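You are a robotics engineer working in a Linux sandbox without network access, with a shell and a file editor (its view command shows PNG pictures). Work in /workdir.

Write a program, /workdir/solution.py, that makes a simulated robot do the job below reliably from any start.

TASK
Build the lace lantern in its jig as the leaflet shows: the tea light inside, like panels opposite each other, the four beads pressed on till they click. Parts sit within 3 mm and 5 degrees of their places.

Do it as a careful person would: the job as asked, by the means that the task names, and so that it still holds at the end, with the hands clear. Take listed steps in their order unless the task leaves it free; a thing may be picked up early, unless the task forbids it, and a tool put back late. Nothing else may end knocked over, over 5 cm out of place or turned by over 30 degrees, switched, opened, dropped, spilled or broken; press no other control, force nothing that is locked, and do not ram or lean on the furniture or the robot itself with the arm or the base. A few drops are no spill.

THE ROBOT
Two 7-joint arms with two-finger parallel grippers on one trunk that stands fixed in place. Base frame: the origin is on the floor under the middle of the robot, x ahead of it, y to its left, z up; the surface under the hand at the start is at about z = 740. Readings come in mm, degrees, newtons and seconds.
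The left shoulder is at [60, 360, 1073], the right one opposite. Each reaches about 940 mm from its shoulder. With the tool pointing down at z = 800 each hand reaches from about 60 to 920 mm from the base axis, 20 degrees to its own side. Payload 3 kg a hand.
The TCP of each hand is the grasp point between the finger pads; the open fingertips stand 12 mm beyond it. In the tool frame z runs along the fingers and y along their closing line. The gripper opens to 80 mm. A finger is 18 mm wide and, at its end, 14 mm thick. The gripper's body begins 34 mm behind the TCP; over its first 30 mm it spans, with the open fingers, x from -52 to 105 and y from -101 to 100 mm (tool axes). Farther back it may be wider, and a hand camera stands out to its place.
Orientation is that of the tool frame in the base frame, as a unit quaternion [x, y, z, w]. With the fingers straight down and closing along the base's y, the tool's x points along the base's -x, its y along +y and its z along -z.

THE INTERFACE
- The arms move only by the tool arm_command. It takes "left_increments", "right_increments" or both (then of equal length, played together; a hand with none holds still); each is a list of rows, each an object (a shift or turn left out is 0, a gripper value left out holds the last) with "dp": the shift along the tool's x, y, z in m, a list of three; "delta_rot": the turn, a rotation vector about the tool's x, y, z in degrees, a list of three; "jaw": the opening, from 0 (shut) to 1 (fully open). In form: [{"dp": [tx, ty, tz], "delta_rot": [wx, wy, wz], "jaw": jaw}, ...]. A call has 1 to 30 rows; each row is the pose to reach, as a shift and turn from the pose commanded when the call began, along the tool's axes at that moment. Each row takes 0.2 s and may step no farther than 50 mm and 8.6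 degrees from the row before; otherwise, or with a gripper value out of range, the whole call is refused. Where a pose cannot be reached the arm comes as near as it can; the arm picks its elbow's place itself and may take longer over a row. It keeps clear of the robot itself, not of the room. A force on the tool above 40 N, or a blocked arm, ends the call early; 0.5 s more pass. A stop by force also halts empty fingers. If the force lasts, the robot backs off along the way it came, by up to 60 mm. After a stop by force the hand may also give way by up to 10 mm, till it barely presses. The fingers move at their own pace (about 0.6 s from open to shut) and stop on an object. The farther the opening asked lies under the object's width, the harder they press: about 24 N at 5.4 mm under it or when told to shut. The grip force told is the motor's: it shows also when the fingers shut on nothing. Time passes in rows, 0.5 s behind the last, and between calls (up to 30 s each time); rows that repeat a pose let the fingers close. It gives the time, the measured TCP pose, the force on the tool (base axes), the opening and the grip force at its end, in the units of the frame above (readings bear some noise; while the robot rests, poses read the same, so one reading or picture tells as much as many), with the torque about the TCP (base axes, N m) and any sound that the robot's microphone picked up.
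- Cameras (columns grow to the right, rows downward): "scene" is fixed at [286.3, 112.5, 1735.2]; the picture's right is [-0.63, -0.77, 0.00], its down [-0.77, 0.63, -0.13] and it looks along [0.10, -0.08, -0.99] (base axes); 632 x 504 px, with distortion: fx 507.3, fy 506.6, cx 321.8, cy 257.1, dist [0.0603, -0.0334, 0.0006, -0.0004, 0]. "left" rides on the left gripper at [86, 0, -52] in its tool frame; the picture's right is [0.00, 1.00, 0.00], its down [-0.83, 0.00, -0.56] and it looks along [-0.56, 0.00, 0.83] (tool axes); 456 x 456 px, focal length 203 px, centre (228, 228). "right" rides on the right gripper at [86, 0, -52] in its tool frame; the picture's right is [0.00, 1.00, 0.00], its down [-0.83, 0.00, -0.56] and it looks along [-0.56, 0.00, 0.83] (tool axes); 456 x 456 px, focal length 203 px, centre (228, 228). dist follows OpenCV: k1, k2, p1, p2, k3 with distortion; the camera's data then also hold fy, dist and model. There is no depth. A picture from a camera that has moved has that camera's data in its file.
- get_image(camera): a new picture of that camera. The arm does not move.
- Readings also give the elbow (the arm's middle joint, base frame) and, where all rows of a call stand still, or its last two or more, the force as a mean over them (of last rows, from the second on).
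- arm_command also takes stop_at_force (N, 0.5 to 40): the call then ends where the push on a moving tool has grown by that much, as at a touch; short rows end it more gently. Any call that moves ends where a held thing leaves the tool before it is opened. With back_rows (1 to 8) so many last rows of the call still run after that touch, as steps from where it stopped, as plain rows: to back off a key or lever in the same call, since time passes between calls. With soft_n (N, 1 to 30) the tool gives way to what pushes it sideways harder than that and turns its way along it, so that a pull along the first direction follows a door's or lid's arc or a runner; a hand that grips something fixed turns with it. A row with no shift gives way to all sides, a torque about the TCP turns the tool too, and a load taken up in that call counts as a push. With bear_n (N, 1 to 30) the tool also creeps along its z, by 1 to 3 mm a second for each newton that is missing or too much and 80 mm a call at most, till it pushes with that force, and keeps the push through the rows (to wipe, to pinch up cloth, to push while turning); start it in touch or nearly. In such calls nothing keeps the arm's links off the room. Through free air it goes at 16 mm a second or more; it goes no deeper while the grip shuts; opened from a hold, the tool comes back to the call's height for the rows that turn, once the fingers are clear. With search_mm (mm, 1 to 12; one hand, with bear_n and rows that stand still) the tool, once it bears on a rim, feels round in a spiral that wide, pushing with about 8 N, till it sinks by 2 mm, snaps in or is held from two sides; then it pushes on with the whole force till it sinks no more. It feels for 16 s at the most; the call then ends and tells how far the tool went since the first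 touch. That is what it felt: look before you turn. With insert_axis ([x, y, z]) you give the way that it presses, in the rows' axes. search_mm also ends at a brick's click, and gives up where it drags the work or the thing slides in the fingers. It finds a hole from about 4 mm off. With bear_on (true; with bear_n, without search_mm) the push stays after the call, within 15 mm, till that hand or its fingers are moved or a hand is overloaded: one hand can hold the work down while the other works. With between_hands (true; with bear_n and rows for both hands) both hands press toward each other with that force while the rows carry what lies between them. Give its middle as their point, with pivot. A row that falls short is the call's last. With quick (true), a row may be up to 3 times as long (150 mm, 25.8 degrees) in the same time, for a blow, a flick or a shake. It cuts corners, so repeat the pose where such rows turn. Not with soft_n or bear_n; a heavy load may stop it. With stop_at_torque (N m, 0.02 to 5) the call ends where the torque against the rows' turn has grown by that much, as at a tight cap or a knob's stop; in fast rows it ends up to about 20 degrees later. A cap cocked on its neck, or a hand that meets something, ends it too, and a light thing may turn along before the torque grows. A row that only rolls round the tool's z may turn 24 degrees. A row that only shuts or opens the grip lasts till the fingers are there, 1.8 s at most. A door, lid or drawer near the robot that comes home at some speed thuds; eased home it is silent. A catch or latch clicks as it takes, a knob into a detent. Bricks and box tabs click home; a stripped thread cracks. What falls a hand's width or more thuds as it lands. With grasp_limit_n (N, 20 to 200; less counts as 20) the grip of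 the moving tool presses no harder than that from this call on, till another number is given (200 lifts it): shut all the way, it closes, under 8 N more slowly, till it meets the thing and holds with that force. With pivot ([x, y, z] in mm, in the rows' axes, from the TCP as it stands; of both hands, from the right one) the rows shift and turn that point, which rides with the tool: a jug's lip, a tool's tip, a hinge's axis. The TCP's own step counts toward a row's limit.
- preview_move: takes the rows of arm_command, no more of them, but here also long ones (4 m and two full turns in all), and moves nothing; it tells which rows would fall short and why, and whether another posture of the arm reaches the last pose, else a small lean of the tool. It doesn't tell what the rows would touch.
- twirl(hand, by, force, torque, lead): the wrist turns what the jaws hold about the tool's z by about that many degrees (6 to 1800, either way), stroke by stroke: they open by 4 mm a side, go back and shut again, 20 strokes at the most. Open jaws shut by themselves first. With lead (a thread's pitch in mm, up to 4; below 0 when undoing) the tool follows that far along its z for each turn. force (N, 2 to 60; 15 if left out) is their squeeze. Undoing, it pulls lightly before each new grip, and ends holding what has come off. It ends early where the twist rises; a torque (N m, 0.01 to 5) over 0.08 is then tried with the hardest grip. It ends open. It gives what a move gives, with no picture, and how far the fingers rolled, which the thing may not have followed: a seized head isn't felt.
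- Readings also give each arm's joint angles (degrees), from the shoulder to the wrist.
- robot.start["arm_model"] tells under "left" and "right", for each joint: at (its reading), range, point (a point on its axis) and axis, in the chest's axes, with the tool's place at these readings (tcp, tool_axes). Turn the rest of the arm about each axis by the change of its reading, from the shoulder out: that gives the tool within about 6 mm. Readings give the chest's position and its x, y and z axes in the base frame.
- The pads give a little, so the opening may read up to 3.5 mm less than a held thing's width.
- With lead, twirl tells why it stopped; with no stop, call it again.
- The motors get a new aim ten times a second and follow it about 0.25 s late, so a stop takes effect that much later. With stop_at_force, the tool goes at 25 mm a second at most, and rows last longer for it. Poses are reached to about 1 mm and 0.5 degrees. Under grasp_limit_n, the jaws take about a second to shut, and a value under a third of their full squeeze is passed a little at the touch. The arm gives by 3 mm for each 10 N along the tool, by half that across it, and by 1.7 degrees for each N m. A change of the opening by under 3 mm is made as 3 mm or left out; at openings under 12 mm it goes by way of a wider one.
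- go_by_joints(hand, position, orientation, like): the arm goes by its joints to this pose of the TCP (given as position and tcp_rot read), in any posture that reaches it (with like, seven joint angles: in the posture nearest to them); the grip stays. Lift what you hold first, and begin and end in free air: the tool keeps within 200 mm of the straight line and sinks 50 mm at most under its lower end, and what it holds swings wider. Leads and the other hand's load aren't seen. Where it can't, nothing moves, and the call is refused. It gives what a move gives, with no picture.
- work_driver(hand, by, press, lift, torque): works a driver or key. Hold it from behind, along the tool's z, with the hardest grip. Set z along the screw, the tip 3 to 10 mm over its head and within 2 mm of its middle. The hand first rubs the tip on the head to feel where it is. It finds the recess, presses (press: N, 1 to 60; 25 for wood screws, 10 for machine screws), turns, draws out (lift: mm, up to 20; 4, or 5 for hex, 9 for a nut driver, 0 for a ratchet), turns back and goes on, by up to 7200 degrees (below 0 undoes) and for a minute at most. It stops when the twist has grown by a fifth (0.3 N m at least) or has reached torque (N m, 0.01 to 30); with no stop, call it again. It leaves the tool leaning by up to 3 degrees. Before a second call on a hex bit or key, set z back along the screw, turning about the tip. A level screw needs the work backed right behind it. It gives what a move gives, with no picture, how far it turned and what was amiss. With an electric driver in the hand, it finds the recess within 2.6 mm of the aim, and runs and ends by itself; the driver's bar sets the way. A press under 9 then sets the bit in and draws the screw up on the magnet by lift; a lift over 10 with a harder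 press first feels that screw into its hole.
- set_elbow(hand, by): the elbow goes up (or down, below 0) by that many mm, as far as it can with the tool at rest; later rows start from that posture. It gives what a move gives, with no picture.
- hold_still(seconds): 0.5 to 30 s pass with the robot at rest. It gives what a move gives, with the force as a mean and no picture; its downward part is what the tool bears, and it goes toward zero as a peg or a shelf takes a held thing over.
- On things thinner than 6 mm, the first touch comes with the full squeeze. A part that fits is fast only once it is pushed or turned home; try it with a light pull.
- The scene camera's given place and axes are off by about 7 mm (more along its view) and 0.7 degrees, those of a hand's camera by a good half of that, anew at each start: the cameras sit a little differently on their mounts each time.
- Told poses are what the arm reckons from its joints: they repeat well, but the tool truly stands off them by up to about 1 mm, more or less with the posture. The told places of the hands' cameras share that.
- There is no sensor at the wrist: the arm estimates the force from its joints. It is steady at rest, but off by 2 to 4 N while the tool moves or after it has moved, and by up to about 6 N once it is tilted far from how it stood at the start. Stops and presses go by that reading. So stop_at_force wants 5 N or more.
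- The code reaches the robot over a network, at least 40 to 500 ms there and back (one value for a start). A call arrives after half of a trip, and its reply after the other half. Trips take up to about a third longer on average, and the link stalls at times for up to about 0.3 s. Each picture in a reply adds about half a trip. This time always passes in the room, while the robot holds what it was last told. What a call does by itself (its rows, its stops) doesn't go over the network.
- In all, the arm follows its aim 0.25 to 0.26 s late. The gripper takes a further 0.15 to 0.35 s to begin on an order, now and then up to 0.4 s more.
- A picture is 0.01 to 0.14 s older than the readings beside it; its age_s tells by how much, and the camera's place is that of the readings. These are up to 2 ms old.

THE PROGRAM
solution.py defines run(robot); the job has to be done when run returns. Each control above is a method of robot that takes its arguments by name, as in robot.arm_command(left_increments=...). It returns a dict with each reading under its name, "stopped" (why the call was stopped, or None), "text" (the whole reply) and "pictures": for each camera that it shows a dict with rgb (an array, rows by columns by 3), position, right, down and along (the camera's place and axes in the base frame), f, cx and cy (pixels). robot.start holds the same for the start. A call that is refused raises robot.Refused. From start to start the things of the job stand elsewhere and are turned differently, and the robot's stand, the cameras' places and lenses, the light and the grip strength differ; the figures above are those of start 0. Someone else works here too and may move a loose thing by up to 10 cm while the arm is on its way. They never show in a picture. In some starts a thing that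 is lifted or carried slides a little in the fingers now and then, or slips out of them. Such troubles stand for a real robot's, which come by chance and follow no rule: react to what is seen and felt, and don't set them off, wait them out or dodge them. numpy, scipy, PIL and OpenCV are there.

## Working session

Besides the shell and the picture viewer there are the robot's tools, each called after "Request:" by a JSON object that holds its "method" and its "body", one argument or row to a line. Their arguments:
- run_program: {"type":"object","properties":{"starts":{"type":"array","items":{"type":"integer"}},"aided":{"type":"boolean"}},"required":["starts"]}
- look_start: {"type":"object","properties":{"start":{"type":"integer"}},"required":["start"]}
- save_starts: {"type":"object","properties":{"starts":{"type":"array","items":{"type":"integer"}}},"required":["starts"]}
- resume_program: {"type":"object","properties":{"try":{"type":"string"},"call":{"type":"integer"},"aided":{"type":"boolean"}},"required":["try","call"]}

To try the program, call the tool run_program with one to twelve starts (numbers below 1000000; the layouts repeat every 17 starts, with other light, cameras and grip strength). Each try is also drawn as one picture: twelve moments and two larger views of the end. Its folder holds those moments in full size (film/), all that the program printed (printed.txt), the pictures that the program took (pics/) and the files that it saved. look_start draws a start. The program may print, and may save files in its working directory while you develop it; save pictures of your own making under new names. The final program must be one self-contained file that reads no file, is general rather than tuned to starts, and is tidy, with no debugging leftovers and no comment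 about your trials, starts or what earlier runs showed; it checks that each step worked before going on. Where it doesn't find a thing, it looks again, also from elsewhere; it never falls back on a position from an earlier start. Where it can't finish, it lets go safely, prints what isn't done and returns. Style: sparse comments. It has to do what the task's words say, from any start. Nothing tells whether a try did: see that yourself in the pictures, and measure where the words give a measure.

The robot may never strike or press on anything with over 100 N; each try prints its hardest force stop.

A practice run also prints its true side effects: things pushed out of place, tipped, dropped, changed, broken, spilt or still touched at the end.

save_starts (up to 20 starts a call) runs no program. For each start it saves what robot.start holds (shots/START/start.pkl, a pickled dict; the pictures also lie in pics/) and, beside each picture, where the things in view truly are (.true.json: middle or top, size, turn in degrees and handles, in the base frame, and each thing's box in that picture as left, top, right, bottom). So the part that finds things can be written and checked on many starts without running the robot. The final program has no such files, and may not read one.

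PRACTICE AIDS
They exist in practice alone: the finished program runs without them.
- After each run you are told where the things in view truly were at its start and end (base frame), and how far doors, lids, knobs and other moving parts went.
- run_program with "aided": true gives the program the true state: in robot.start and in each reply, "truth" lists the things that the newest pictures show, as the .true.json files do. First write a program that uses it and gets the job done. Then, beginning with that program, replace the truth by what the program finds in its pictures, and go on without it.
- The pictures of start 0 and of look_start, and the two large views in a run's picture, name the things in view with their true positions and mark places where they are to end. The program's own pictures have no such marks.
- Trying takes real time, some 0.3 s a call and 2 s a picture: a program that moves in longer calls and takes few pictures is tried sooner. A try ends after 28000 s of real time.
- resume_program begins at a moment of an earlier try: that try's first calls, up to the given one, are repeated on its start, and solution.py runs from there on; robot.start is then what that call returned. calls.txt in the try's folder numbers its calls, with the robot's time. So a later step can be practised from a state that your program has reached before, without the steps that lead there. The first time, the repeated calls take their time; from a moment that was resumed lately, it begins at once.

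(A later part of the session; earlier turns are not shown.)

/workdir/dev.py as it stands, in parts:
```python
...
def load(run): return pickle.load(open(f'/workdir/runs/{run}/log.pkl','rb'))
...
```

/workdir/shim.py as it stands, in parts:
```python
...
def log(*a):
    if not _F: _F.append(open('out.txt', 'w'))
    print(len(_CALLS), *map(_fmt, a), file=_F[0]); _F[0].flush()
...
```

Request:
{"method": "run_program", "body": {
  "starts": [1,2,3,4,5,6,7,8,10,15]
}}

```text
start 1: the program ran to its end; ended at 962 s after 611 calls; force stops 0; side effects: none; picture: runs/019_start1/film.png
truly, at the start (base frame, mm): lantern post middle [564.0, 115.0, 813.0], turned -90.0 degrees; lantern post middle [564.0, 175.0, 813.0], turned -90.0 degrees; lantern post middle [504.0, 115.0, 813.0], turned -90.0 degrees; lantern post middle [504.0, 175.0, 813.0], turned -90.0 degrees; pink lace panel middle [579.0, -175.0, 796.0], turned -90.0 degrees; pink lace panel middle [475.0, -175.0, 796.0], turned -90.0 degrees; teal lace panel middle [527.0, -175.0, 796.0], turned -90.0 degrees; teal lace panel middle [423.0, -175.0, 796.0], turned -90.0 degrees; battery tea light middle [373.0, 25.0, 767.0], turned 12.0 degrees; lantern top frame middle [394.0, 215.0, 760.0], turned -90.0 degrees; lantern roof middle [463.0, -325.0, 771.0], turned -158.0 degrees; pearl end bead middle [607.0, 37.0, 757.0], turned 30.0 degrees; pearl end bead middle [534.0, -239.0, 757.0], turned 50.0 degrees; pearl end bead middle [305.0, -259.0, 749.0], turned -133.0 degrees; pearl end bead middle [367.0, -78.0, 757.0], turned 111.0 degrees; lantern base middle [504.0, -15.0, 757.0], turned -90.0 degrees
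truly, at the end (base frame, mm): lantern post middle [547.0, 27.0, 817.0], turned -90.0 degrees; lantern post middle [547.0, -56.0, 817.0], turned -90.0 degrees; lantern post middle [462.0, 28.0, 817.0], turned -90.0 degrees; lantern post middle [462.0, -56.0, 817.0], turned -90.0 degrees; pink lace panel middle [547.0, -14.0, 814.0], turned -90.0 degrees; pink lace panel middle [463.0, -14.0, 814.0], turned -90.0 degrees; teal lace panel middle [505.0, 28.0, 814.0], turned 180.0 degrees; teal lace panel middle [505.0, -56.0, 814.0], turned -179.0 degrees; lantern top frame middle [505.0, -14.0, 868.0], turned -90.0 degrees; lantern roof middle [505.0, -14.0, 888.0], turned -90.0 degrees; pearl end bead middle [547.0, 27.0, 881.0], turned -91.0 degrees; pearl end bead middle [547.0, -56.0, 881.0], turned 65.0 degrees; pearl end bead middle [462.0, 28.0, 882.0], turned 3.0 degrees; pearl end bead middle [462.0, -56.0, 881.0], turned 36.0 degrees
bead: it would not go in
bead: the arm was stopped on its way
bead: the arm was stopped on its way
The lantern is built.

start 2: the program ran to its end; ended at 1242 s after 642 calls; force stops 0; side effects: none; picture: runs/019_start2/film.png
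truly, at the start (base frame, mm): lantern post middle [664.0, 165.0, 813.0], turned -90.0 degrees; lantern post middle [664.0, 225.0, 813.0], turned -90.0 degrees; lantern post middle [604.0, 165.0, 813.0], turned -90.0 degrees; lantern post middle [604.0, 225.0, 813.0], turned -90.0 degrees; pink lace panel middle [679.0, -125.0, 796.0], turned -90.0 degrees; pink lace panel middle [575.0, -125.0, 796.0], turned -90.0 degrees; teal lace panel middle [627.0, -125.0, 796.0], turned -90.0 degrees; teal lace panel middle [523.0, -125.0, 796.0], turned -90.0 degrees; battery tea light middle [475.0, 132.0, 767.0], turned 69.0 degrees; lantern top frame middle [494.0, 265.0, 760.0], turned -90.0 degrees; lantern roof middle [475.0, -251.0, 771.0], turned -33.0 degrees; pearl end bead middle [689.0, 11.0, 757.0], turned 169.0 degrees; pearl end bead middle [439.0, -179.0, 757.0], turned 117.0 degrees; pearl end bead middle [520.0, -44.0, 757.0], turned 76.0 degrees; pearl end bead middle [422.0, -70.0, 757.0], turned -9.0 degrees; lantern base middle [604.0, 35.0, 757.0], turned -90.0 degrees
truly, at the end (base frame, mm): lantern post middle [646.0, -6.0, 817.0], turned -90.0 degrees; lantern post middle [562.0, -6.0, 817.0], turned -90.0 degrees; lantern post middle [562.0, 77.0, 817.0], turned -90.0 degrees; lantern post middle [646.0, 78.0, 817.0], turned -90.0 degrees; pink lace panel middle [562.0, 36.0, 814.0], turned -90.0 degrees; teal lace panel middle [604.0, 78.0, 814.0], turned 180.0 degrees; teal lace panel middle [603.0, -6.0, 814.0], turned 179.0 degrees; lantern top frame middle [604.0, 36.0, 868.0], turned 0.0 degrees; lantern roof middle [603.0, 36.0, 888.0], turned 1.0 degrees; pearl end bead middle [646.0, -6.0, 882.0], turned 48.0 degrees; pearl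 end bead middle [646.0, 78.0, 881.0], turned 131.0 degrees; pearl end bead middle [562.0, 77.0, 881.0], turned -20.0 degrees; pearl end bead middle [562.0, -6.0, 881.0], turned -13.0 degrees
frame: it slipped out of the fingers
bead: it would not go in
The lantern is built.

start 3: the program ran to its end; ended at 860 s after 471 calls; force stops 0; side effects: none; picture: runs/019_start3/film.png
truly, at the start (base frame, mm): lantern post middle [614.0, 165.0, 813.0], turned -90.0 degrees; lantern post middle [614.0, 225.0, 813.0], turned -90.0 degrees; lantern post middle [554.0, 165.0, 813.0], turned -90.0 degrees; lantern post middle [554.0, 225.0, 813.0], turned -90.0 degrees; pink lace panel middle [629.0, -125.0, 796.0], turned -90.0 degrees; pink lace panel middle [525.0, -125.0, 796.0], turned -90.0 degrees; teal lace panel middle [577.0, -125.0, 796.0], turned -90.0 degrees; teal lace panel middle [473.0, -125.0, 796.0], turned -90.0 degrees; battery tea light middle [504.0, 133.0, 767.0], turned -172.0 degrees; lantern top frame middle [444.0, 265.0, 760.0], turned -90.0 degrees; lantern roof middle [547.0, -261.0, 771.0], turned -19.0 degrees; pearl end bead middle [368.0, -171.0, 757.0], turned 5.0 degrees; pearl end bead middle [444.0, -37.0, 757.0], turned 99.0 degrees; pearl end bead middle [355.0, -28.0, 749.0], turned 117.0 degrees; pearl end bead middle [397.0, -288.0, 757.0], turned 147.0 degrees; lantern base middle [554.0, 35.0, 757.0], turned -90.0 degrees
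truly, at the end (base frame, mm): lantern post middle [596.0, -6.0, 817.0], turned -91.0 degrees; lantern post middle [596.0, 78.0, 817.0], turned -90.0 degrees; lantern post middle [513.0, 77.0, 817.0], turned -91.0 degrees; lantern post middle [513.0, -6.0, 817.0], turned -90.0 degrees; pink lace panel middle [597.0, 36.0, 814.0], turned -90.0 degrees; pink lace panel middle [513.0, 35.0, 814.0], turned -90.0 degrees; teal lace panel middle [555.0, 78.0, 814.0], turned -180.0 degrees; teal lace panel middle [555.0, -6.0, 814.0], turned -180.0 degrees; lantern top frame middle [555.0, 35.0, 868.0], turned -90.0 degrees; lantern roof middle [555.0, 36.0, 888.0], turned 0.0 degrees; pearl end bead middle [513.0, -6.0, 882.0], turned 22.0 degrees; pearl end bead middle [596.0, 78.0, 881.0], turned 129.0 degrees; pearl end bead middle [513.0, 77.0, 882.0], turned -154.0 degrees; pearl end bead middle [596.0, -6.0, 881.0], turned -168.0 degrees
post: a move was refused: it found no way there; nothing moved
The lantern is built.

start 4: the program ran to its end; ended at 507 s after 271 calls; force stops 0; side effects: none; picture: runs/019_start4/film.png
truly, at the start (base frame, mm): lantern post middle [564.0, 165.0, 813.0], turned -90.0 degrees; lantern post middle [564.0, 225.0, 813.0], turned -90.0 degrees; lantern post middle [504.0, 165.0, 813.0], turned -90.0 degrees; lantern post middle [504.0, 225.0, 813.0], turned -90.0 degrees; pink lace panel middle [579.0, -125.0, 796.0], turned -90.0 degrees; pink lace panel middle [475.0, -125.0, 796.0], turned -90.0 degrees; teal lace panel middle [527.0, -125.0, 796.0], turned -90.0 degrees; teal lace panel middle [423.0, -125.0, 796.0], turned -90.0 degrees; battery tea light middle [409.0, 159.0, 767.0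], turned 53.0 degrees; lantern top frame middle [394.0, 265.0, 760.0], turned -90.0 degrees; lantern roof middle [548.0, -258.0, 771.0], turned 179.0 degrees; pearl end bead middle [595.0, -31.0, 757.0], turned 68.0 degrees; pearl end bead middle [339.0, -138.0, 757.0], turned 75.0 degrees; pearl end bead middle [430.0, -60.0, 757.0], turned -12.0 degrees; pearl end bead middle [500.0, -93.0, 757.0], turned -66.0 degrees; lantern base middle [504.0, 35.0, 757.0], turned -90.0 degrees
truly, at the end (base frame, mm): lantern post middle [545.0, 78.0, 817.0], turned -90.0 degrees; lantern post middle [545.0, -6.0, 817.0], turned -90.0 degrees; lantern post middle [461.0, 78.0, 817.0], turned -90.0 degrees; lantern post middle [461.0, -6.0, 817.0], turned -90.0 degrees; pink lace panel middle [546.0, 36.0, 814.0], turned -90.0 degrees; pink lace panel middle [475.0, -125.0, 796.0], turned -90.0 degrees; teal lace panel middle [527.0, -125.0, 796.0], turned -90.0 degrees; teal lace panel middle [423.0, -125.0, 796.0], turned -90.0 degrees; battery tea light middle [503.0, 36.0, 779.0], turned 83.0 degrees; lantern top frame middle [394.0, 265.0, 760.0], turned -90.0 degrees; lantern roof middle [548.0, -258.0, 771.0], turned 179.0 degrees; pearl end bead middle [355.0, 35.0, 757.0], turned 68.0 degrees; pearl end bead middle [339.0, -138.0, 757.0], turned 74.0 degrees; pearl end bead middle [430.0, -60.0, 757.0], turned -12.0 degrees; pearl end bead middle [500.0, -93.0, 757.0], turned -66.0 degrees; lantern base middle [503.0, 36.0, 757.0], turned -90.0 degrees
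pink panel: the arm fell short
pink panel: the arm fell short
pink panel: the arm fell short
pink panel: the arm fell short
pink panel: the arm fell short
pink panel: the arm fell short
pink panel: the arm fell short
pink panel: the arm fell short
pink panel: the arm fell short
pink panel: the arm fell short
clearing the hands: the arm fell short
clearing the hands: the arm fell short
clearing the hands: the arm fell short
clearing the hands: the arm fell short
clearing the hands: the arm fell short
clearing the hands: the arm fell short
clearing the hands: the arm fell short
clearing the hands: the arm fell short
clearing the hands: the arm fell short
clearing the hands: the arm fell short
Not done: pink panel, teal panel, teal panel, frame, bead, bead, bead, bead, roof

start 5: the program ran to its end; ended at 2173 s after 1030 calls; force stops 0; side effects: none; picture: runs/019_start5/film.png
truly, at the start (base frame, mm): lantern post middle [514.0, 65.0, 813.0], turned -90.0 degrees; lantern post middle [514.0, 125.0, 813.0], turned -90.0 degrees; lantern post middle [454.0, 65.0, 813.0], turned -90.0 degrees; lantern post middle [454.0, 125.0, 813.0], turned -90.0 degrees; pink lace panel middle [529.0, -225.0, 796.0], turned -90.0 degrees; pink lace panel middle [425.0, -225.0, 796.0], turned -90.0 degrees; teal lace panel middle [477.0, -225.0, 796.0], turned -90.0 degrees; teal lace panel middle [373.0, -225.0, 796.0], turned -90.0 degrees; battery tea light middle [357.0, -45.0, 767.0], turned 95.0 degrees; lantern top frame middle [344.0, 165.0, 760.0], turned -90.0 degrees; lantern roof middle [415.0, -379.0, 771.0], turned 125.0 degrees; pearl end bead middle [519.0, -302.0, 757.0], turned -176.0 degrees; pearl end bead middle [553.0, 81.0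, 757.0], turned 87.0 degrees; pearl end bead middle [443.0, -150.0, 757.0], turned 104.0 degrees; pearl end bead middle [328.0, -273.0, 757.0], turned -130.0 degrees; lantern leaflet middle [727.0, -47.0, 873.0], turned -84.0 degrees
truly, at the end (base frame, mm): lantern post middle [497.0, -106.0, 817.0], turned -90.0 degrees; lantern post middle [497.0, -23.0, 817.0], turned -90.0 degrees; lantern post middle [413.0, -107.0, 818.0], turned -90.0 degrees; lantern post middle [413.0, -22.0, 817.0], turned -90.0 degrees; pink lace panel middle [497.0, -65.0, 814.0], turned -90.0 degrees; pink lace panel middle [413.0, -65.0, 814.0], turned -90.0 degrees; teal lace panel middle [455.0, -22.0, 814.0], turned 180.0 degrees; teal lace panel middle [455.0, -106.0, 814.0], turned -180.0 degrees; battery tea light middle [455.0, -64.0, 779.0], turned 6.0 degrees; lantern top frame middle [455.0, -64.0, 868.0], turned -90.0 degrees; lantern roof middle [305.0, -65.0, 771.0], turned -90.0 degrees; pearl end bead middle [653.0, -316.0, 748.0], turned 66.0 degrees; pearl end bead middle [497.0, -23.0, 882.0], turned -18.0 degrees; pearl end bead middle [413.0, -107.0, 882.0], turned 112.0 degrees; pearl end bead middle [497.0, -106.0, 882.0], turned -100.0 degrees
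making room: it is no longer where it was
making room: there is no clear way
making room: there is no clear way
making room: there is no clear way
making room: there is no clear way
making room: there is no clear way
making room: there is no clear way
making room: there is no clear way
making room: there is no clear way
making room: there is no clear way
making room: there is no clear way
making room: there is no clear way
making room: there is no clear way
making room: there is no clear way
making room: there is no clear way
making room: there is no clear way
making room: there is no clear way
making room: there is no clear way
making room: there is no clear way
making room: there is no clear way
making room: there is no clear way
making room: there is no clear way
making room: there is no clear way
making room: there is no clear way
making room: there is no clear way
making room: there is no clear way
making room: there is no clear way
making room: there is no clear way
making room: there is no clear way
making room: there is no clear way
making room: there is no clear way
making room: there is no clear way
making room: there is no clear way
making room: there is no clear way
making room: there is no clear way
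making room: there is no clear way
making room: there is no clear way
making room: there is no clear way
making room: there is no clear way
making room: there is no clear way
making room: it slipped out of the fingers
bead: it slipped out of the fingers
bead: it is no longer where it was
bead: the hand cannot get at it
bead: the hand cannot get at it
bead: the hand cannot get at it
bead: the hand cannot get at it
bead: the hand cannot get at it
bead: the fingers did not get it
bead: it is no longer where it was
bead: there is no clear way
bead: there is no clear way
bead: the fingers did not get it
bead: it is no longer where it was
bead: the hand cannot get at it
bead: it is no longer where it was
bead: it is no longer where it was
bead: the hand cannot get at it
bead: it is no longer where it was
Not done: bead, roof

start 6: the program ran to its end; ended at 2925 s after 1341 calls; force stops 1, the hardest at 41 N; side effects: none; picture: runs/019_start6/film.png
truly, at the start (base frame, mm): lantern post middle [614.0, 165.0, 813.0], turned -90.0 degrees; lantern post middle [614.0, 225.0, 813.0], turned -90.0 degrees; lantern post middle [554.0, 165.0, 813.0], turned -90.0 degrees; lantern post middle [554.0, 225.0, 813.0], turned -90.0 degrees; pink lace panel middle [629.0, -125.0, 796.0], turned -90.0 degrees; pink lace panel middle [525.0, -125.0, 796.0], turned -90.0 degrees; teal lace panel middle [577.0, -125.0, 796.0], turned -90.0 degrees; teal lace panel middle [473.0, -125.0, 796.0], turned -90.0 degrees; battery tea light middle [437.0, 146.0, 767.0], turned 132.0 degrees; lantern top frame middle [444.0, 265.0, 760.0], turned -90.0 degrees; lantern roof middle [480.0, -261.0, 771.0], turned 14.0 degrees; pearl end bead middle [635.0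, -225.0, 757.0], turned 4.0 degrees; pearl end bead middle [719.0, 92.0, 748.0], turned 59.0 degrees; pearl end bead middle [355.0, 2.0, 749.0], turned -99.0 degrees; pearl end bead middle [542.0, -54.0, 757.0], turned 178.0 degrees; lantern leaflet middle [830.0, 61.0, 873.0], turned -99.0 degrees
truly, at the end (base frame, mm): lantern post middle [597.0, 77.0, 817.0], turned -90.0 degrees; lantern post middle [597.0, -7.0, 817.0], turned -90.0 degrees; lantern post middle [513.0, 77.0, 817.0], turned -91.0 degrees; lantern post middle [513.0, -7.0, 817.0], turned -90.0 degrees; pink lace panel middle [598.0, 35.0, 814.0], turned -90.0 degrees; pink lace panel middle [513.0, 35.0, 814.0], turned -90.0 degrees; teal lace panel middle [556.0, 77.0, 814.0], turned -180.0 degrees; teal lace panel middle [555.0, -8.0, 814.0], turned -180.0 degrees; lantern top frame middle [554.0, 36.0, 868.0], turned -90.0 degrees; lantern roof middle [555.0, 36.0, 888.0], turned 0.0 degrees; pearl end bead middle [597.0, -7.0, 881.0], turned 80.0 degrees; pearl end bead middle [513.0, -7.0, 881.0], turned -117.0 degrees; pearl end bead middle [513.0, 77.0, 882.0], turned -10.0 degrees; pearl end bead middle [597.0, 77.0, 881.0], turned 12.0 degrees
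tea light: it is no longer where it was
making room: a move was refused: it found no way there; nothing moved
making room: a move was refused: it found no way there; nothing moved
making room: a move was refused: it found no way there; nothing moved
making room: a move was refused: it found no way there; nothing moved
making room: a move was refused: it found no way there; nothing moved
making room: a move was refused: it found no way there; nothing moved
making room: a move was refused: it found no way there; nothing moved
making room: a move was refused: it found no way there; nothing moved
making room: a move was refused: it found no way there; nothing moved
making room: a move was refused: it found no way there; nothing moved
making room: a move was refused: it found no way there; nothing moved
making room: a move was refused: it found no way there; nothing moved
making room: a move was refused: it found no way there; nothing moved
making room: a move was refused: it found no way there; nothing moved
making room: a move was refused: it found no way there; nothing moved
making room: a move was refused: it found no way there; nothing moved
making room: a move was refused: it found no way there; nothing moved
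making room: a move was refused: it found no way there; nothing moved
making room: a move was refused: it found no way there; nothing moved
making room: a move was refused: it found no way there; nothing moved
making room: a move was refused: it found no way there; nothing moved
making room: a move was refused: it found no way there; nothing moved
making room: a move was refused: it found no way there; nothing moved
making room: a move was refused: it found no way there; nothing moved
making room: a move was refused: it found no way there; nothing moved
making room: a move was refused: it found no way there; nothing moved
making room: a move was refused: it found no way there; nothing moved
making room: a move was refused: it found no way there; nothing moved
making room: a move was refused: it found no way there; nothing moved
The lantern is built.

start 7: the program ran to its end; ended at 1487 s after 779 calls; force stops 0; side effects: none; picture: runs/019_start7/film.png
truly, at the start (base frame, mm): lantern post middle [514.0, 115.0, 813.0], turned -90.0 degrees; lantern post middle [514.0, 175.0, 813.0], turned -90.0 degrees; lantern post middle [454.0, 115.0, 813.0], turned -90.0 degrees; lantern post middle [454.0, 175.0, 813.0], turned -90.0 degrees; pink lace panel middle [529.0, -175.0, 796.0], turned -90.0 degrees; pink lace panel middle [425.0, -175.0, 796.0], turned -90.0 degrees; teal lace panel middle [477.0, -175.0, 796.0], turned -90.0 degrees; teal lace panel middle [373.0, -175.0, 796.0], turned -90.0 degrees; battery tea light middle [358.0, 91.0, 767.0], turned -41.0 degrees; lantern top frame middle [344.0, 215.0, 760.0], turned -90.0 degrees; lantern roof middle [482.0, -297.0, 771.0], turned -85.0 degrees; pearl end bead middle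 [265.0, -71.0, 757.0], turned -86.0 degrees; pearl end bead middle [279.0, 10.0, 757.0], turned -95.0 degrees; pearl end bead middle [290.0, 67.0, 757.0], turned -32.0 degrees; pearl end bead middle [552.0, -257.0, 757.0], turned 21.0 degrees; lantern leaflet middle [721.0, -20.0, 873.0], turned -81.0 degrees
truly, at the end (base frame, mm): lantern post middle [500.0, 31.0, 774.0], turned -57.0 degrees; lantern post middle [496.0, -57.0, 817.0], turned -91.0 degrees; lantern post middle [453.0, 56.0, 776.0], turned -94.0 degrees; lantern post middle [412.0, -57.0, 817.0], turned -91.0 degrees; pink lace panel middle [529.0, -175.0, 796.0], turned -90.0 degrees; pink lace panel middle [425.0, -175.0, 796.0], turned -90.0 degrees; teal lace panel middle [477.0, -175.0, 796.0], turned -90.0 degrees; teal lace panel middle [373.0, -175.0, 796.0], turned -90.0 degrees; battery tea light middle [455.0, -17.0, 779.0], turned -41.0 degrees; lantern top frame middle [344.0, 215.0, 760.0], turned -90.0 degrees; lantern roof middle [482.0, -297.0, 771.0], turned -85.0 degrees; pearl end bead middle [265.0, -71.0, 757.0], turned -86.0 degrees; pearl end bead middle [279.0, 10.0, 757.0], turned -95.0 degrees; pearl end bead middle [290.0, 67.0, 757.0], turned -32.0 degrees; pearl end bead middle [552.0, -257.0, 757.0], turned 21.0 degrees
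post: the arm fell short
post: it slipped out of the fingers
post: the arm fell short
post: there is no clear way
post: the arm fell short
post: the arm was stopped on its way
post: it is no longer where it was
post: the arm fell short
post: a move was refused: it found no way there; nothing moved
post: a move was refused: it found no way there; nothing moved
post: a move was refused: it found no way there; nothing moved
Not done: post, post, pink panel, pink panel, teal panel, teal panel, frame, bead, bead, bead, bead, roof

start 8: the program ran to its end; ended at 995 s after 532 calls; force stops 0; side effects: none; picture: runs/019_start8/film.png
truly, at the start (base frame, mm): lantern post middle [514.0, 165.0, 813.0], turned -90.0 degrees; lantern post middle [514.0, 225.0, 813.0], turned -90.0 degrees; lantern post middle [454.0, 165.0, 813.0], turned -90.0 degrees; lantern post middle [454.0, 225.0, 813.0], turned -90.0 degrees; pink lace panel middle [529.0, -125.0, 796.0], turned -90.0 degrees; pink lace panel middle [425.0, -125.0, 796.0], turned -90.0 degrees; teal lace panel middle [477.0, -125.0, 796.0], turned -90.0 degrees; teal lace panel middle [373.0, -125.0, 796.0], turned -90.0 degrees; battery tea light middle [373.0, 143.0, 767.0], turned 22.0 degrees; lantern top frame middle [344.0, 265.0, 760.0], turned -90.0 degrees; lantern roof middle [467.0, -266.0, 771.0], turned -103.0 degrees; pearl end bead middle [303.0, -260.0, 757.0], turned -154.0 degrees; pearl end bead middle [309.0, 91.0, 757.0], turned -148.0 degrees; pearl end bead middle [448.0, -125.0, 757.0], turned -164.0 degrees; pearl end bead middle [379.0, -59.0, 757.0], turned 133.0 degrees; lantern leaflet middle [740.0, 20.0, 873.0], turned -81.0 degrees
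truly, at the end (base frame, mm): lantern post middle [495.0, 77.0, 817.0], turned -90.0 degrees; lantern post middle [496.0, -6.0, 817.0], turned -89.0 degrees; lantern post middle [411.0, 77.0, 817.0], turned -89.0 degrees; lantern post middle [412.0, -7.0, 817.0], turned -90.0 degrees; pink lace panel middle [496.0, 35.0, 814.0], turned -89.0 degrees; pink lace panel middle [412.0, 35.0, 814.0], turned -90.0 degrees; teal lace panel middle [453.0, 78.0, 814.0], turned 0.0 degrees; teal lace panel middle [454.0, -6.0, 814.0], turned -180.0 degrees; lantern top frame middle [453.0, 36.0, 868.0], turned -89.0 degrees; lantern roof middle [454.0, 36.0, 888.0], turned -90.0 degrees; pearl end bead middle [412.0, -7.0, 881.0], turned 161.0 degrees; pearl end bead middle [496.0, -7.0, 881.0], turned -177.0 degrees; pearl end bead middle [411.0, 78.0, 881.0], turned -69.0 degrees; pearl end bead middle [495.0, 77.0, 881.0], turned 28.0 degrees
bead: it is no longer where it was
The lantern is built.

start 10: the program ran to its end; ended at 465 s after 270 calls; force stops 0; side effects: none; picture: runs/019_start10/film.png
truly, at the start (base frame, mm): lantern post middle [514.0, 115.0, 813.0], turned -90.0 degrees; lantern post middle [514.0, 175.0, 813.0], turned -90.0 degrees; lantern post middle [454.0, 115.0, 813.0], turned -90.0 degrees; lantern post middle [454.0, 175.0, 813.0], turned -90.0 degrees; pink lace panel middle [529.0, -175.0, 796.0], turned -90.0 degrees; pink lace panel middle [425.0, -175.0, 796.0], turned -90.0 degrees; teal lace panel middle [477.0, -175.0, 796.0], turned -90.0 degrees; teal lace panel middle [373.0, -175.0, 796.0], turned -90.0 degrees; battery tea light middle [346.0, 48.0, 767.0], turned 132.0 degrees; lantern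 top frame middle [344.0, 215.0, 760.0], turned -90.0 degrees; lantern roof middle [372.0, -345.0, 771.0], turned 55.0 degrees; pearl end bead middle [562.0, 156.0, 757.0], turned -93.0 degrees; pearl end bead middle [580.0, -190.0, 748.0], turned 99.0 degrees; pearl end bead middle [523.0, -288.0, 757.0], turned 70.0 degrees; pearl end bead middle [366.0, -236.0, 757.0], turned 6.0 degrees; lantern leaflet middle [730.0, -108.0, 873.0], turned -99.0 degrees
truly, at the end (base frame, mm): lantern post middle [495.0, 27.0, 817.0], turned -89.0 degrees; lantern post middle [496.0, -57.0, 817.0], turned -91.0 degrees; lantern post middle [412.0, 27.0, 817.0], turned -92.0 degrees; lantern post middle [412.0, -57.0, 817.0], turned -90.0 degrees; pink lace panel middle [496.0, -14.0, 814.0], turned -89.0 degrees; pink lace panel middle [425.0, -175.0, 796.0], turned -90.0 degrees; teal lace panel middle [477.0, -175.0, 796.0], turned -90.0 degrees; teal lace panel middle [373.0, -175.0, 796.0], turned -90.0 degrees; battery tea light middle [454.0, -15.0, 779.0], turned 90.0 degrees; lantern top frame middle [344.0, 215.0, 760.0], turned -90.0 degrees; lantern roof middle [372.0, -345.0, 771.0], turned 55.0 degrees; pearl end bead middle [562.0, 156.0, 757.0], turned -93.0 degrees; pearl end bead middle [580.0, -190.0, 748.0], turned 99.0 degrees; pearl end bead middle [523.0, -288.0, 757.0], turned 70.0 degrees; pearl end bead middle [366.0, -236.0, 757.0], turned 6.0 degrees; lantern base middle [454.0, -15.0, 757.0], turned -90.0 degrees
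pink panel: the arm fell short
pink panel: the arm fell short
pink panel: the arm fell short
pink panel: the arm fell short
pink panel: the arm fell short
pink panel: the arm fell short
pink panel: the arm fell short
pink panel: the arm fell short
pink panel: the arm fell short
pink panel: the arm fell short
clearing the hands: the arm fell short
clearing the hands: the arm fell short
clearing the hands: the arm fell short
clearing the hands: the arm fell short
clearing the hands: the arm fell short
clearing the hands: the arm fell short
clearing the hands: the arm fell short
clearing the hands: the arm fell short
clearing the hands: the arm fell short
clearing the hands: the arm fell short
Not done: pink panel, teal panel, teal panel, frame, bead, bead, bead, bead, roof

start 15: the program ran to its end; ended at 4851 s after 2198 calls; force stops 1, the hardest at 40 N; side effects: none; picture: runs/019_start15/film.png
truly, at the start (base frame, mm): lantern post middle [564.0, 215.0, 813.0], turned -90.0 degrees; lantern post middle [564.0, 275.0, 813.0], turned -90.0 degrees; lantern post middle [504.0, 215.0, 813.0], turned -90.0 degrees; lantern post middle [504.0, 275.0, 813.0], turned -90.0 degrees; pink lace panel middle [579.0, -75.0, 796.0], turned -90.0 degrees; pink lace panel middle [475.0, -75.0, 796.0], turned -90.0 degrees; teal lace panel middle [527.0, -75.0, 796.0], turned -90.0 degrees; teal lace panel middle [423.0, -75.0, 796.0], turned -90.0 degrees; battery tea light middle [372.0, 97.0, 767.0], turned 110.0 degrees; lantern top frame middle [394.0, 315.0, 760.0], turned -90.0 degrees; lantern roof middle [405.0, -233.0, 771.0], turned -159.0 degrees; pearl end bead middle [498.0, -37.0, 757.0], turned 87.0 degrees; pearl end bead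 middle [666.0, -40.0, 748.0], turned 88.0 degrees; pearl end bead middle [587.0, 84.0, 757.0], turned -30.0 degrees; pearl end bead middle [668.0, 41.0, 748.0], turned -92.0 degrees; lantern base middle [504.0, 85.0, 757.0], turned -90.0 degrees
truly, at the end (base frame, mm): lantern post middle [546.0, 43.0, 817.0], turned -90.0 degrees; lantern post middle [461.0, 44.0, 817.0], turned 180.0 degrees; lantern post middle [462.0, 127.0, 817.0], turned -90.0 degrees; lantern post middle [546.0, 128.0, 817.0], turned -90.0 degrees; pink lace panel middle [545.0, 86.0, 814.0], turned -90.0 degrees; pink lace panel middle [461.0, 85.0, 814.0], turned -90.0 degrees; teal lace panel middle [504.0, 128.0, 814.0], turned 0.0 degrees; teal lace panel middle [504.0, 43.0, 814.0], turned -180.0 degrees; lantern top frame middle [504.0, 86.0, 868.0], turned -90.0 degrees; lantern roof middle [503.0, 86.0, 888.0], turned -90.0 degrees; pearl end bead middle [462.0, 128.0, 881.0], turned 94.0 degrees; pearl end bead middle [546.0, 43.0, 881.0], turned 3.0 degrees; pearl end bead middle [461.0, 44.0, 881.0], turned -45.0 degrees; pearl end bead middle [546.0, 128.0, 881.0], turned -49.0 degrees
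o way there; nothing moved
making room: a move was refused: it found no way there; nothing moved
making room: a move was refused: it found no way there; nothing moved
making room: a move was refused: it found no way there; nothing moved
making room: a move was refused: it found no way there; nothing moved
making room: a move was refused: it found no way there; nothing moved
making room: a move was refused: it found no way there; nothing moved
making room: a move was refused: it found no way there; nothing moved
making room: a move was refused: it found no way there; nothing moved
making room: there is no clear way
making room: a move was refused: it found no way there; nothing moved
making room: there is no clear way
making room: there is no clear way
making room: a move was refused: it found no way there; nothing moved
making room: there is no clear way
making room: there is no clear way
making room: there is no clear way
making room: there is no clear way
making room: there is no clear way
making room: there is no clear way
making room: there is no clear way
making room: there is no clear way
making room: there is no clear way
making room: there is no clear way
making room: there is no clear way
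making room: there is no clear way
making room: there is no clear way
making room: there is no clear way
making room: there is no clear way
making room: there is no clear way
making room: there is no clear way
making room: there is no clear way
making room: there is no clear way
making room: there is no clear way
making room: there is no clear way
making room: there is no clear way
making room: there is no clear way
making room: there is no clear way
making room: there is no clear way
making room: there is no clear way
making room: there is no clear way
making room: there is no clear way
making room: there is no clear way
making room: there is no clear way
making room: there is no clear way
making room: there is no clear way
making room: there is no clear way
making room: there is no clear way
making room: there is no clear way
making room: there is no clear way
making room: there is no clear way
making room: there is no clear way
making room: there is no clear way
making room: there is no clear way
making room: there is no clear way
making room: there is no clear way
making room: there is no clear way
making room: there is no clear way
making room: there is no clear way
making room: there is no clear way
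bead: it slipped out of the fingers
The lantern is built.
```

```bash
cd /workdir; grep -h cpu runs/019*/out.txt | tr '\n' ';'; echo; cat > calls.py <<'EOF'
import sys,pickle,numpy as np,glob
np.set_printoptions(precision=0,suppress=True,linewidth=200)
C=pickle.load(open(glob.glob(f'/workdir/runs/{sys.argv[1]}/log.pkl')[0],'rb'))['calls']
for k in range(int(sys.argv[2])-1,int(sys.argv[3])):
    n,kw,r=C[k]
    if n=='get_image': print(k+1,'pic',kw['camera']); continue
    if n=='preview_move': print(k+1,'preview',r['text'][:150]); continue
    hs=[h for h in('left','right') if k==0 or any(np.abs(np.array(r[h+key])-[c for c in C[:k] if h+key in c[2]][-1][2][h+key]).max()>.3 for key in('_position','_gripper_width'))]
    t=[l for l in r['text'].split('\n') if ':' not in l[:26] or l.startswith(('stopped','heard'))]
    print(k+1,n[:6],{a:b for a,b in kw.items() if a in('stop_at_force','search_mm')} or '',*[f"{h[0]} {np.array(r[h+'_position'])} j{np.array(r[h+'_joint angles'])} w{r[h+'_gripper_width']} F{np.array(r[h+'_contact_force'])}" for h in hs],' '.join(t)[:int(sys.argv[4]) if len(sys.argv)>4 else 200])
EOF
for s in 4 10; do grep -B6 -m1 SETBACK runs/019_start$s/out.txt | cut -c1-200; n=$(grep -m1 SETBACK runs/019_start$s/out.txt | cut -d' ' -f1); python3 calls.py 019_start$s $((n-7)) $((n+1)) 300; done
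```

```text
611 cpu 121.63 685.86;270 cpu 70.42 538.20;2182 cpu 1584.73 770.41;642 cpu 144.84 759.20;470 cpu 99.37 600.35;271 cpu 90.87 753.70;1030 cpu 509.08 783.48;1311 cpu 587.84 764.26;776 cpu 278.18 580.92;532 cpu 125.30 649.46;
230 placed 0.59
230 == making room 455.90
230 into the open bead [-73.9 -94.92 -8.15] None
230 into the open bead [ -3.83 -127.87 -8.19] None
230 == pink panel 455.90
230 plan pink panel right 1.96 21 [ -28.88 -159.81 30.35] grip [ 0. 0. 86.] lean [0.14 0.03]
232 SETBACK pink panel the arm fell short
225 arm_co {'stop_at_force': 10} r [546.  36. 857.] j[ 17.  33.  24. 110. -19.  42. -38.] w1.6 F[-1. -0. -1.] right joints allow a turn about the tool's z of: [0.0, -190.0]
226 arm_co {'stop_at_force': 7} r [546.  36. 852.] j[ 17.  33.  24. 110. -20.  42. -38.] w1.6 F[-1. -1. -0.] right joints allow a turn about the tool's z of: [10.0, -190.0] stopped in row 5 (right hand): the force on the tool changed by as much as was asked; the commanded pose now lies on the row's line, as far along as the tool got
227 arm_co  r [546.  36. 852.] j[ 17.  33.  24. 110. -20.  42. -38.] w13.5 F[-1. -1. -0.] right joints allow a turn about the tool's z of: [10.0, -190.0]
228 arm_co  r [545.  36. 898.] j[ 15.  28.  26. 110. -17.  46. -40.] w13.5 F[-3. -0. -2.] right joints allow a turn about the tool's z of: [90.0, -190.0]
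229 pic left
230 pic right
231 arm_co  l [ 409.  113. 1088.] j[ 34. -35.   1. 161.  -6.  22.  11.] w79.9 F[-2.  2. -2.] left hand out of reach, approached as far as the arm can: row 2 (row 2: the arm would meet the other arm; short by 22.0 mm and 0.0 degrees) left joints allow a turn about the tool's z of: [90.0, 0.0]
232 arm_co  left hand out of reach, approached as far as the arm can: row 1 (row 1: the arm would meet the other arm; short by 19.0 mm and 0.0 degrees) left joints allow a turn about the tool's z of: [90.0, 0.0]
233 arm_co  r [545.  36. 948.] j[ 14.  24.  28. 108. -14.  51. -42.] w13.5 F[-1. -0. -2.] right joints allow a turn about the tool's z of: [90.0, -190.0]
229 check pink panel 0.57 [-0. 0.14 0.14 0.11 -0.06 -1.27]
229 placed 0.57
229 == making room 418.60
229 into the open bead [ 125.51 -174.81 -17.92] None
229 == pink panel 418.60
229 plan pink panel right 2.09 21 [ -28.94 -159.47 30.14] grip [ 0. 0. 86.] lean [0.43 0.03]
231 SETBACK pink panel the arm fell short
224 arm_co {'stop_at_force': 10} r [496. -16. 862.] j[ 11.  22.  27. 126. -19.  35. -39.] w1.2 F[-1.  2.  2.] right joints allow a turn about the tool's z of: [10.0, -190.0]
225 arm_co {'stop_at_force': 7} r [496. -15. 856.] j[ 12.  23.  26. 126. -19.  34. -39.] w1.2 F[0. 2. 2.] right joints allow a turn about the tool's z of: [10.0, -190.0] stopped in row 7 (right hand): the force on the tool changed by as much as was asked; the commanded pose now lies on the row's line, as far along as the tool got
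226 arm_co  r [496. -15. 856.] j[ 12.  23.  26. 126. -19.  34. -39.] w14.0 F[1. 3. 0.] right joints allow a turn about the tool's z of: [10.0, -190.0]
227 arm_co  r [495. -16. 901.] j[  9.  17.  29. 126. -15.  39. -42.] w14.0 F[ 1.  1. -1.] right joints allow a turn about the tool's z of: [140.0, -190.0]
228 pic left
229 pic right
230 arm_co  l [ 358.   64. 1080.] j[ 44. -36.   2. 162. -18.  24.  30.] w80.0 F[-0. -1.  0.] left hand out of reach, approached as far as the arm can: row 1 (row 1: the arm would meet the other arm; short by 6.0 mm and 0.0 degrees) left joints allow a turn about the tool's z of: [90.0, 0.0]
231 arm_co  left hand out of reach, approached as far as the arm can: row 1 (row 1: the arm would meet the other arm; short by 21.0 mm and 0.0 degrees) left joints allow a turn about the tool's z of: [90.0, 0.0]
232 arm_co  r [495. -16. 951.] j[  8.  12.  31. 125. -10.  45. -46.] w14.0 F[ 1.  3. -0.] right joints allow a turn about the tool's z of: [120.0, -190.0]
```

```bash
cd /workdir && for s in 3 6 15 7; do echo "--- $s"; grep -B4 -m1 'SETBACK.*refused' runs/019_start$s/out.txt | cut -c1-200; n=$(grep -m1 'SETBACK.*refused' runs/019_start$s/out.txt | cut -d' ' -f1); python3 calls.py 019_start$s $((n-2)) $((n+2)) 100; done; echo; echo '--- 5';  grep -B3 -m2 'SETBACK.*no clear' runs/019_start5/out.txt | cut -c1-200; echo '--- 15';  grep -B3 -m1 'SETBACK.*no clear' runs/019_start15/out.txt | cut -c1-200
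```

```text
--- 3
101 placed 0.57
101 == making room 206.50
101 == post 206.50
101 plan post left 1.69 34 [ 59.78 189.44 47.42] grip [-0. -0. 86.] lean [0.06 0.03]
102 SETBACK post a move was refused: it found no way there; nothing moved
100 pic left
101 pic right
102 arm_co  r [ 472. -132. 1030.] j[  34.  -16.    3.  151.  105.    7. -110.] w80.0 F[ 2. -0.  1.] right joints allow a turn about the tool's z of: [300.0, -100.0]
103 arm_co  l [596.  -5. 947.] j[ 32.  25.   2. 103.  -2.  52. -54.] w26.8 F[ 0.  0. -0.] left joints allow a turn about the tool's z of: [180.0, -200.0]
104 go_by_  r [ 515. -295. 1086.] j[  7. -16.   1. 134.   0.  62. -12.] w80.0 F[-1.  0.  2.] 
--- 6
127 into the open bead [-149.67 53.14 -10.08] 10.02
127 plan bead left 10.02 34 [-149.67 53.14 -10.08] grip [-9.4 0. 13.02] lean [39.7 30. ]
130 hover 0.77 0.63 [-0.25 0.19 -0.01 0.08 0.01 -0.37] nearby [0.63, [-0.32 0.2 -0.02]]
133 grip 14.70 [-0.8 -0.52 0.17 -0.04 -0.2 -0.22]
135 SETBACK making room a move was refused: it found no way there; nothing moved
133 arm_co  l [405.  92. 765.] j[ 32.  23.   1. 143. 110.  33.  20.] w14.7 F[0. 1. 1.] left joints allow a turn about the tool's z of: [230.0, -100.0]
134 arm_co  l [405.  92. 781.] j[ 32.  20.   1. 145. 108.  32.  23.] w14.7 F[-2.  3.  2.] left joints allow a turn about the tool's z of: [230.0, -100.0]
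135 arm_co  l [405.  92. 821.] j[ 32.  13.   2. 148. 101.  31.  31.] w14.7 F[0. 1. 2.] left joints allow a turn about the tool's z of: [240.0, -80.0]
136 arm_co  l [404.  91. 837.] j[ 32.  10.   2. 149.  99.  30.  35.] w14.7 F[-0.  1.  1.] left joints allow a turn about the tool's z of: [240.0, -80.0]
137 go_by_  l [405.  92. 825.] j[ 32.  12.   2. 148. 101.  31.  32.] w14.7 F[-2. -1.  2.] 
--- 15
603 into the open bead [-138.65 119.52 -9.75] 9.33
603 plan bead left 9.33 34 [-138.65 119.52 -9.75] grip [-7.99 -0. 13.91] lean [19.87 50. ]
607 hover 0.82 0.70 [ 1.33 -0.76 -0.01 0.04 0.03 -3.24] nearby [0.71, [-8.69 9.58 0. ]]
610 grip 14.80 [-0.23 -0.16 0.68 -0.01 0.02 -0.09]
612 SETBACK making room a move was refused: it found no way there; nothing moved
610 arm_co  l [364. 206. 763.] j[  44.   19.  -10.  151.  140.   12. -152.] w14.8 F[-0.  0. -1.] left joints allow a turn about the tool's z of: [120.0, -300.0]
611 arm_co  l [364. 206. 779.] j[  43.   16.   -8.  152.  138.    9. -149.] w14.8 F[-2.  0. -2.] left joints allow a turn about the tool's z of: [120.0, -300.0]
612 arm_co  l [364. 206. 838.] j[  38.    2.    0.  160.  112.    3. -120.] w14.8 F[-1.  0. -0.] left joints allow a turn about the tool's z of: [90.0, -240.0]
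613 arm_co  l [364. 206. 854.] j[  39.   -2.    1.  163.  100.    2. -106.] w14.8 F[ 1. -0. -2.] left joints allow a turn about the tool's z of: [100.0, -220.0]
614 go_by_  l [364. 207. 802.] j[  39.   10.   -4.  154.  130.    6. -140.] w14.8 F[-0.  1. -0.] 
--- 7
714 spot post [0.34, [ -5.24 24.61 15.79 -74.24 76.61 61.02]]
714 plan post left 11.85 34 [-2.12 75.33 7.41] grip [-8.66 0. 85. ] lean [39.4 60. ]
717 hover 0.34 0.27 [-1.32 -1.46 0.02 0.04 -0.1 1.36] nearby [0.24, [ 4.3 134.37 -0.03]]
720 grip 15.70 [-0.69 0.13 0.07 -0.23 -0.06 -0.13]
722 SETBACK post a move was refused: it found no way there; nothing moved
720 arm_co  l [454.  95. 777.] j[ 26.  24.   3. 138.  93.  33.  26.] w15.7 F[-2.  0.  2.] left joints allow a turn about the tool's z of: [230.0, -90.0] hardest press of base, trunk or arm s
721 arm_co  l [454.  95. 793.] j[ 26.  22.   3. 139.  91.  34.  29.] w15.7 F[-4.  1. -0.] left joints allow a turn about the tool's z of: [230.0, -90.0] hardest press of base, trunk or arm s
722 arm_co  l [454.  94. 914.] j[ 26.   2.   2. 146.  72.  37.  52.] w15.7 F[-3.  1. -0.] left joints allow a turn about the tool's z of: [260.0, -60.0] hardest press of base, trunk or arm s
723 arm_co  l [454.  94. 930.] j[ 26.  -1.   2. 146.  70.  37.  55.] w15.7 F[-2.  1.  0.] left joints allow a turn about the tool's z of: [260.0, -60.0] hardest press of base, trunk or arm s
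724 go_by_  l [454.  94. 838.] j[ 25.  14.   3. 142.  84.  34.  37.] w15.7 F[-4.  2.  0.] r [ 414. -345. 1085.] j[  2. -36.   0. 150.   0.  65. -18.] w79.9 F[-1. -2.  2.] hardest press of base, trunk or arm so far: 101 N

--- 5
117 into the open bead [-10.79 -84.93 -8.24] None
117 into the open roof [ -39.17 -314.01 5.58] 16.22
117 plan roof left 16.22 34 [ -39.17 -314.01 5.58] grip [ 0. 0.35 48.61] lean [30.14 30. ]
119 SETBACK making room there is no clear way
119 into the open bead [-10.79 -84.93 -8.24] None
119 into the open roof [ -39.17 -314.01 5.58] 19.22
119 plan roof left 19.22 34 [ -39.17 -314.01 5.58] grip [ 0. 0.35 48.61] lean [30.14 30. ]
119 SETBACK making room there is no clear way
--- 15
100 plan bead left 10.85 34 [164.03 -44.08 -17.89] grip [-7.59 0. 16.91] lean [ 9.89 60. ]
105 hover 0.39 0.44 [-0.57 0.96 0.02 0. -0.04 -2.11] nearby [0.45, [-0.41 0.58 -0.01]]
108 grip 14.80 [ 0.24 0.36 -0.11 -0.04 0.13 -0.15]
109 SETBACK making room there is no clear way
```

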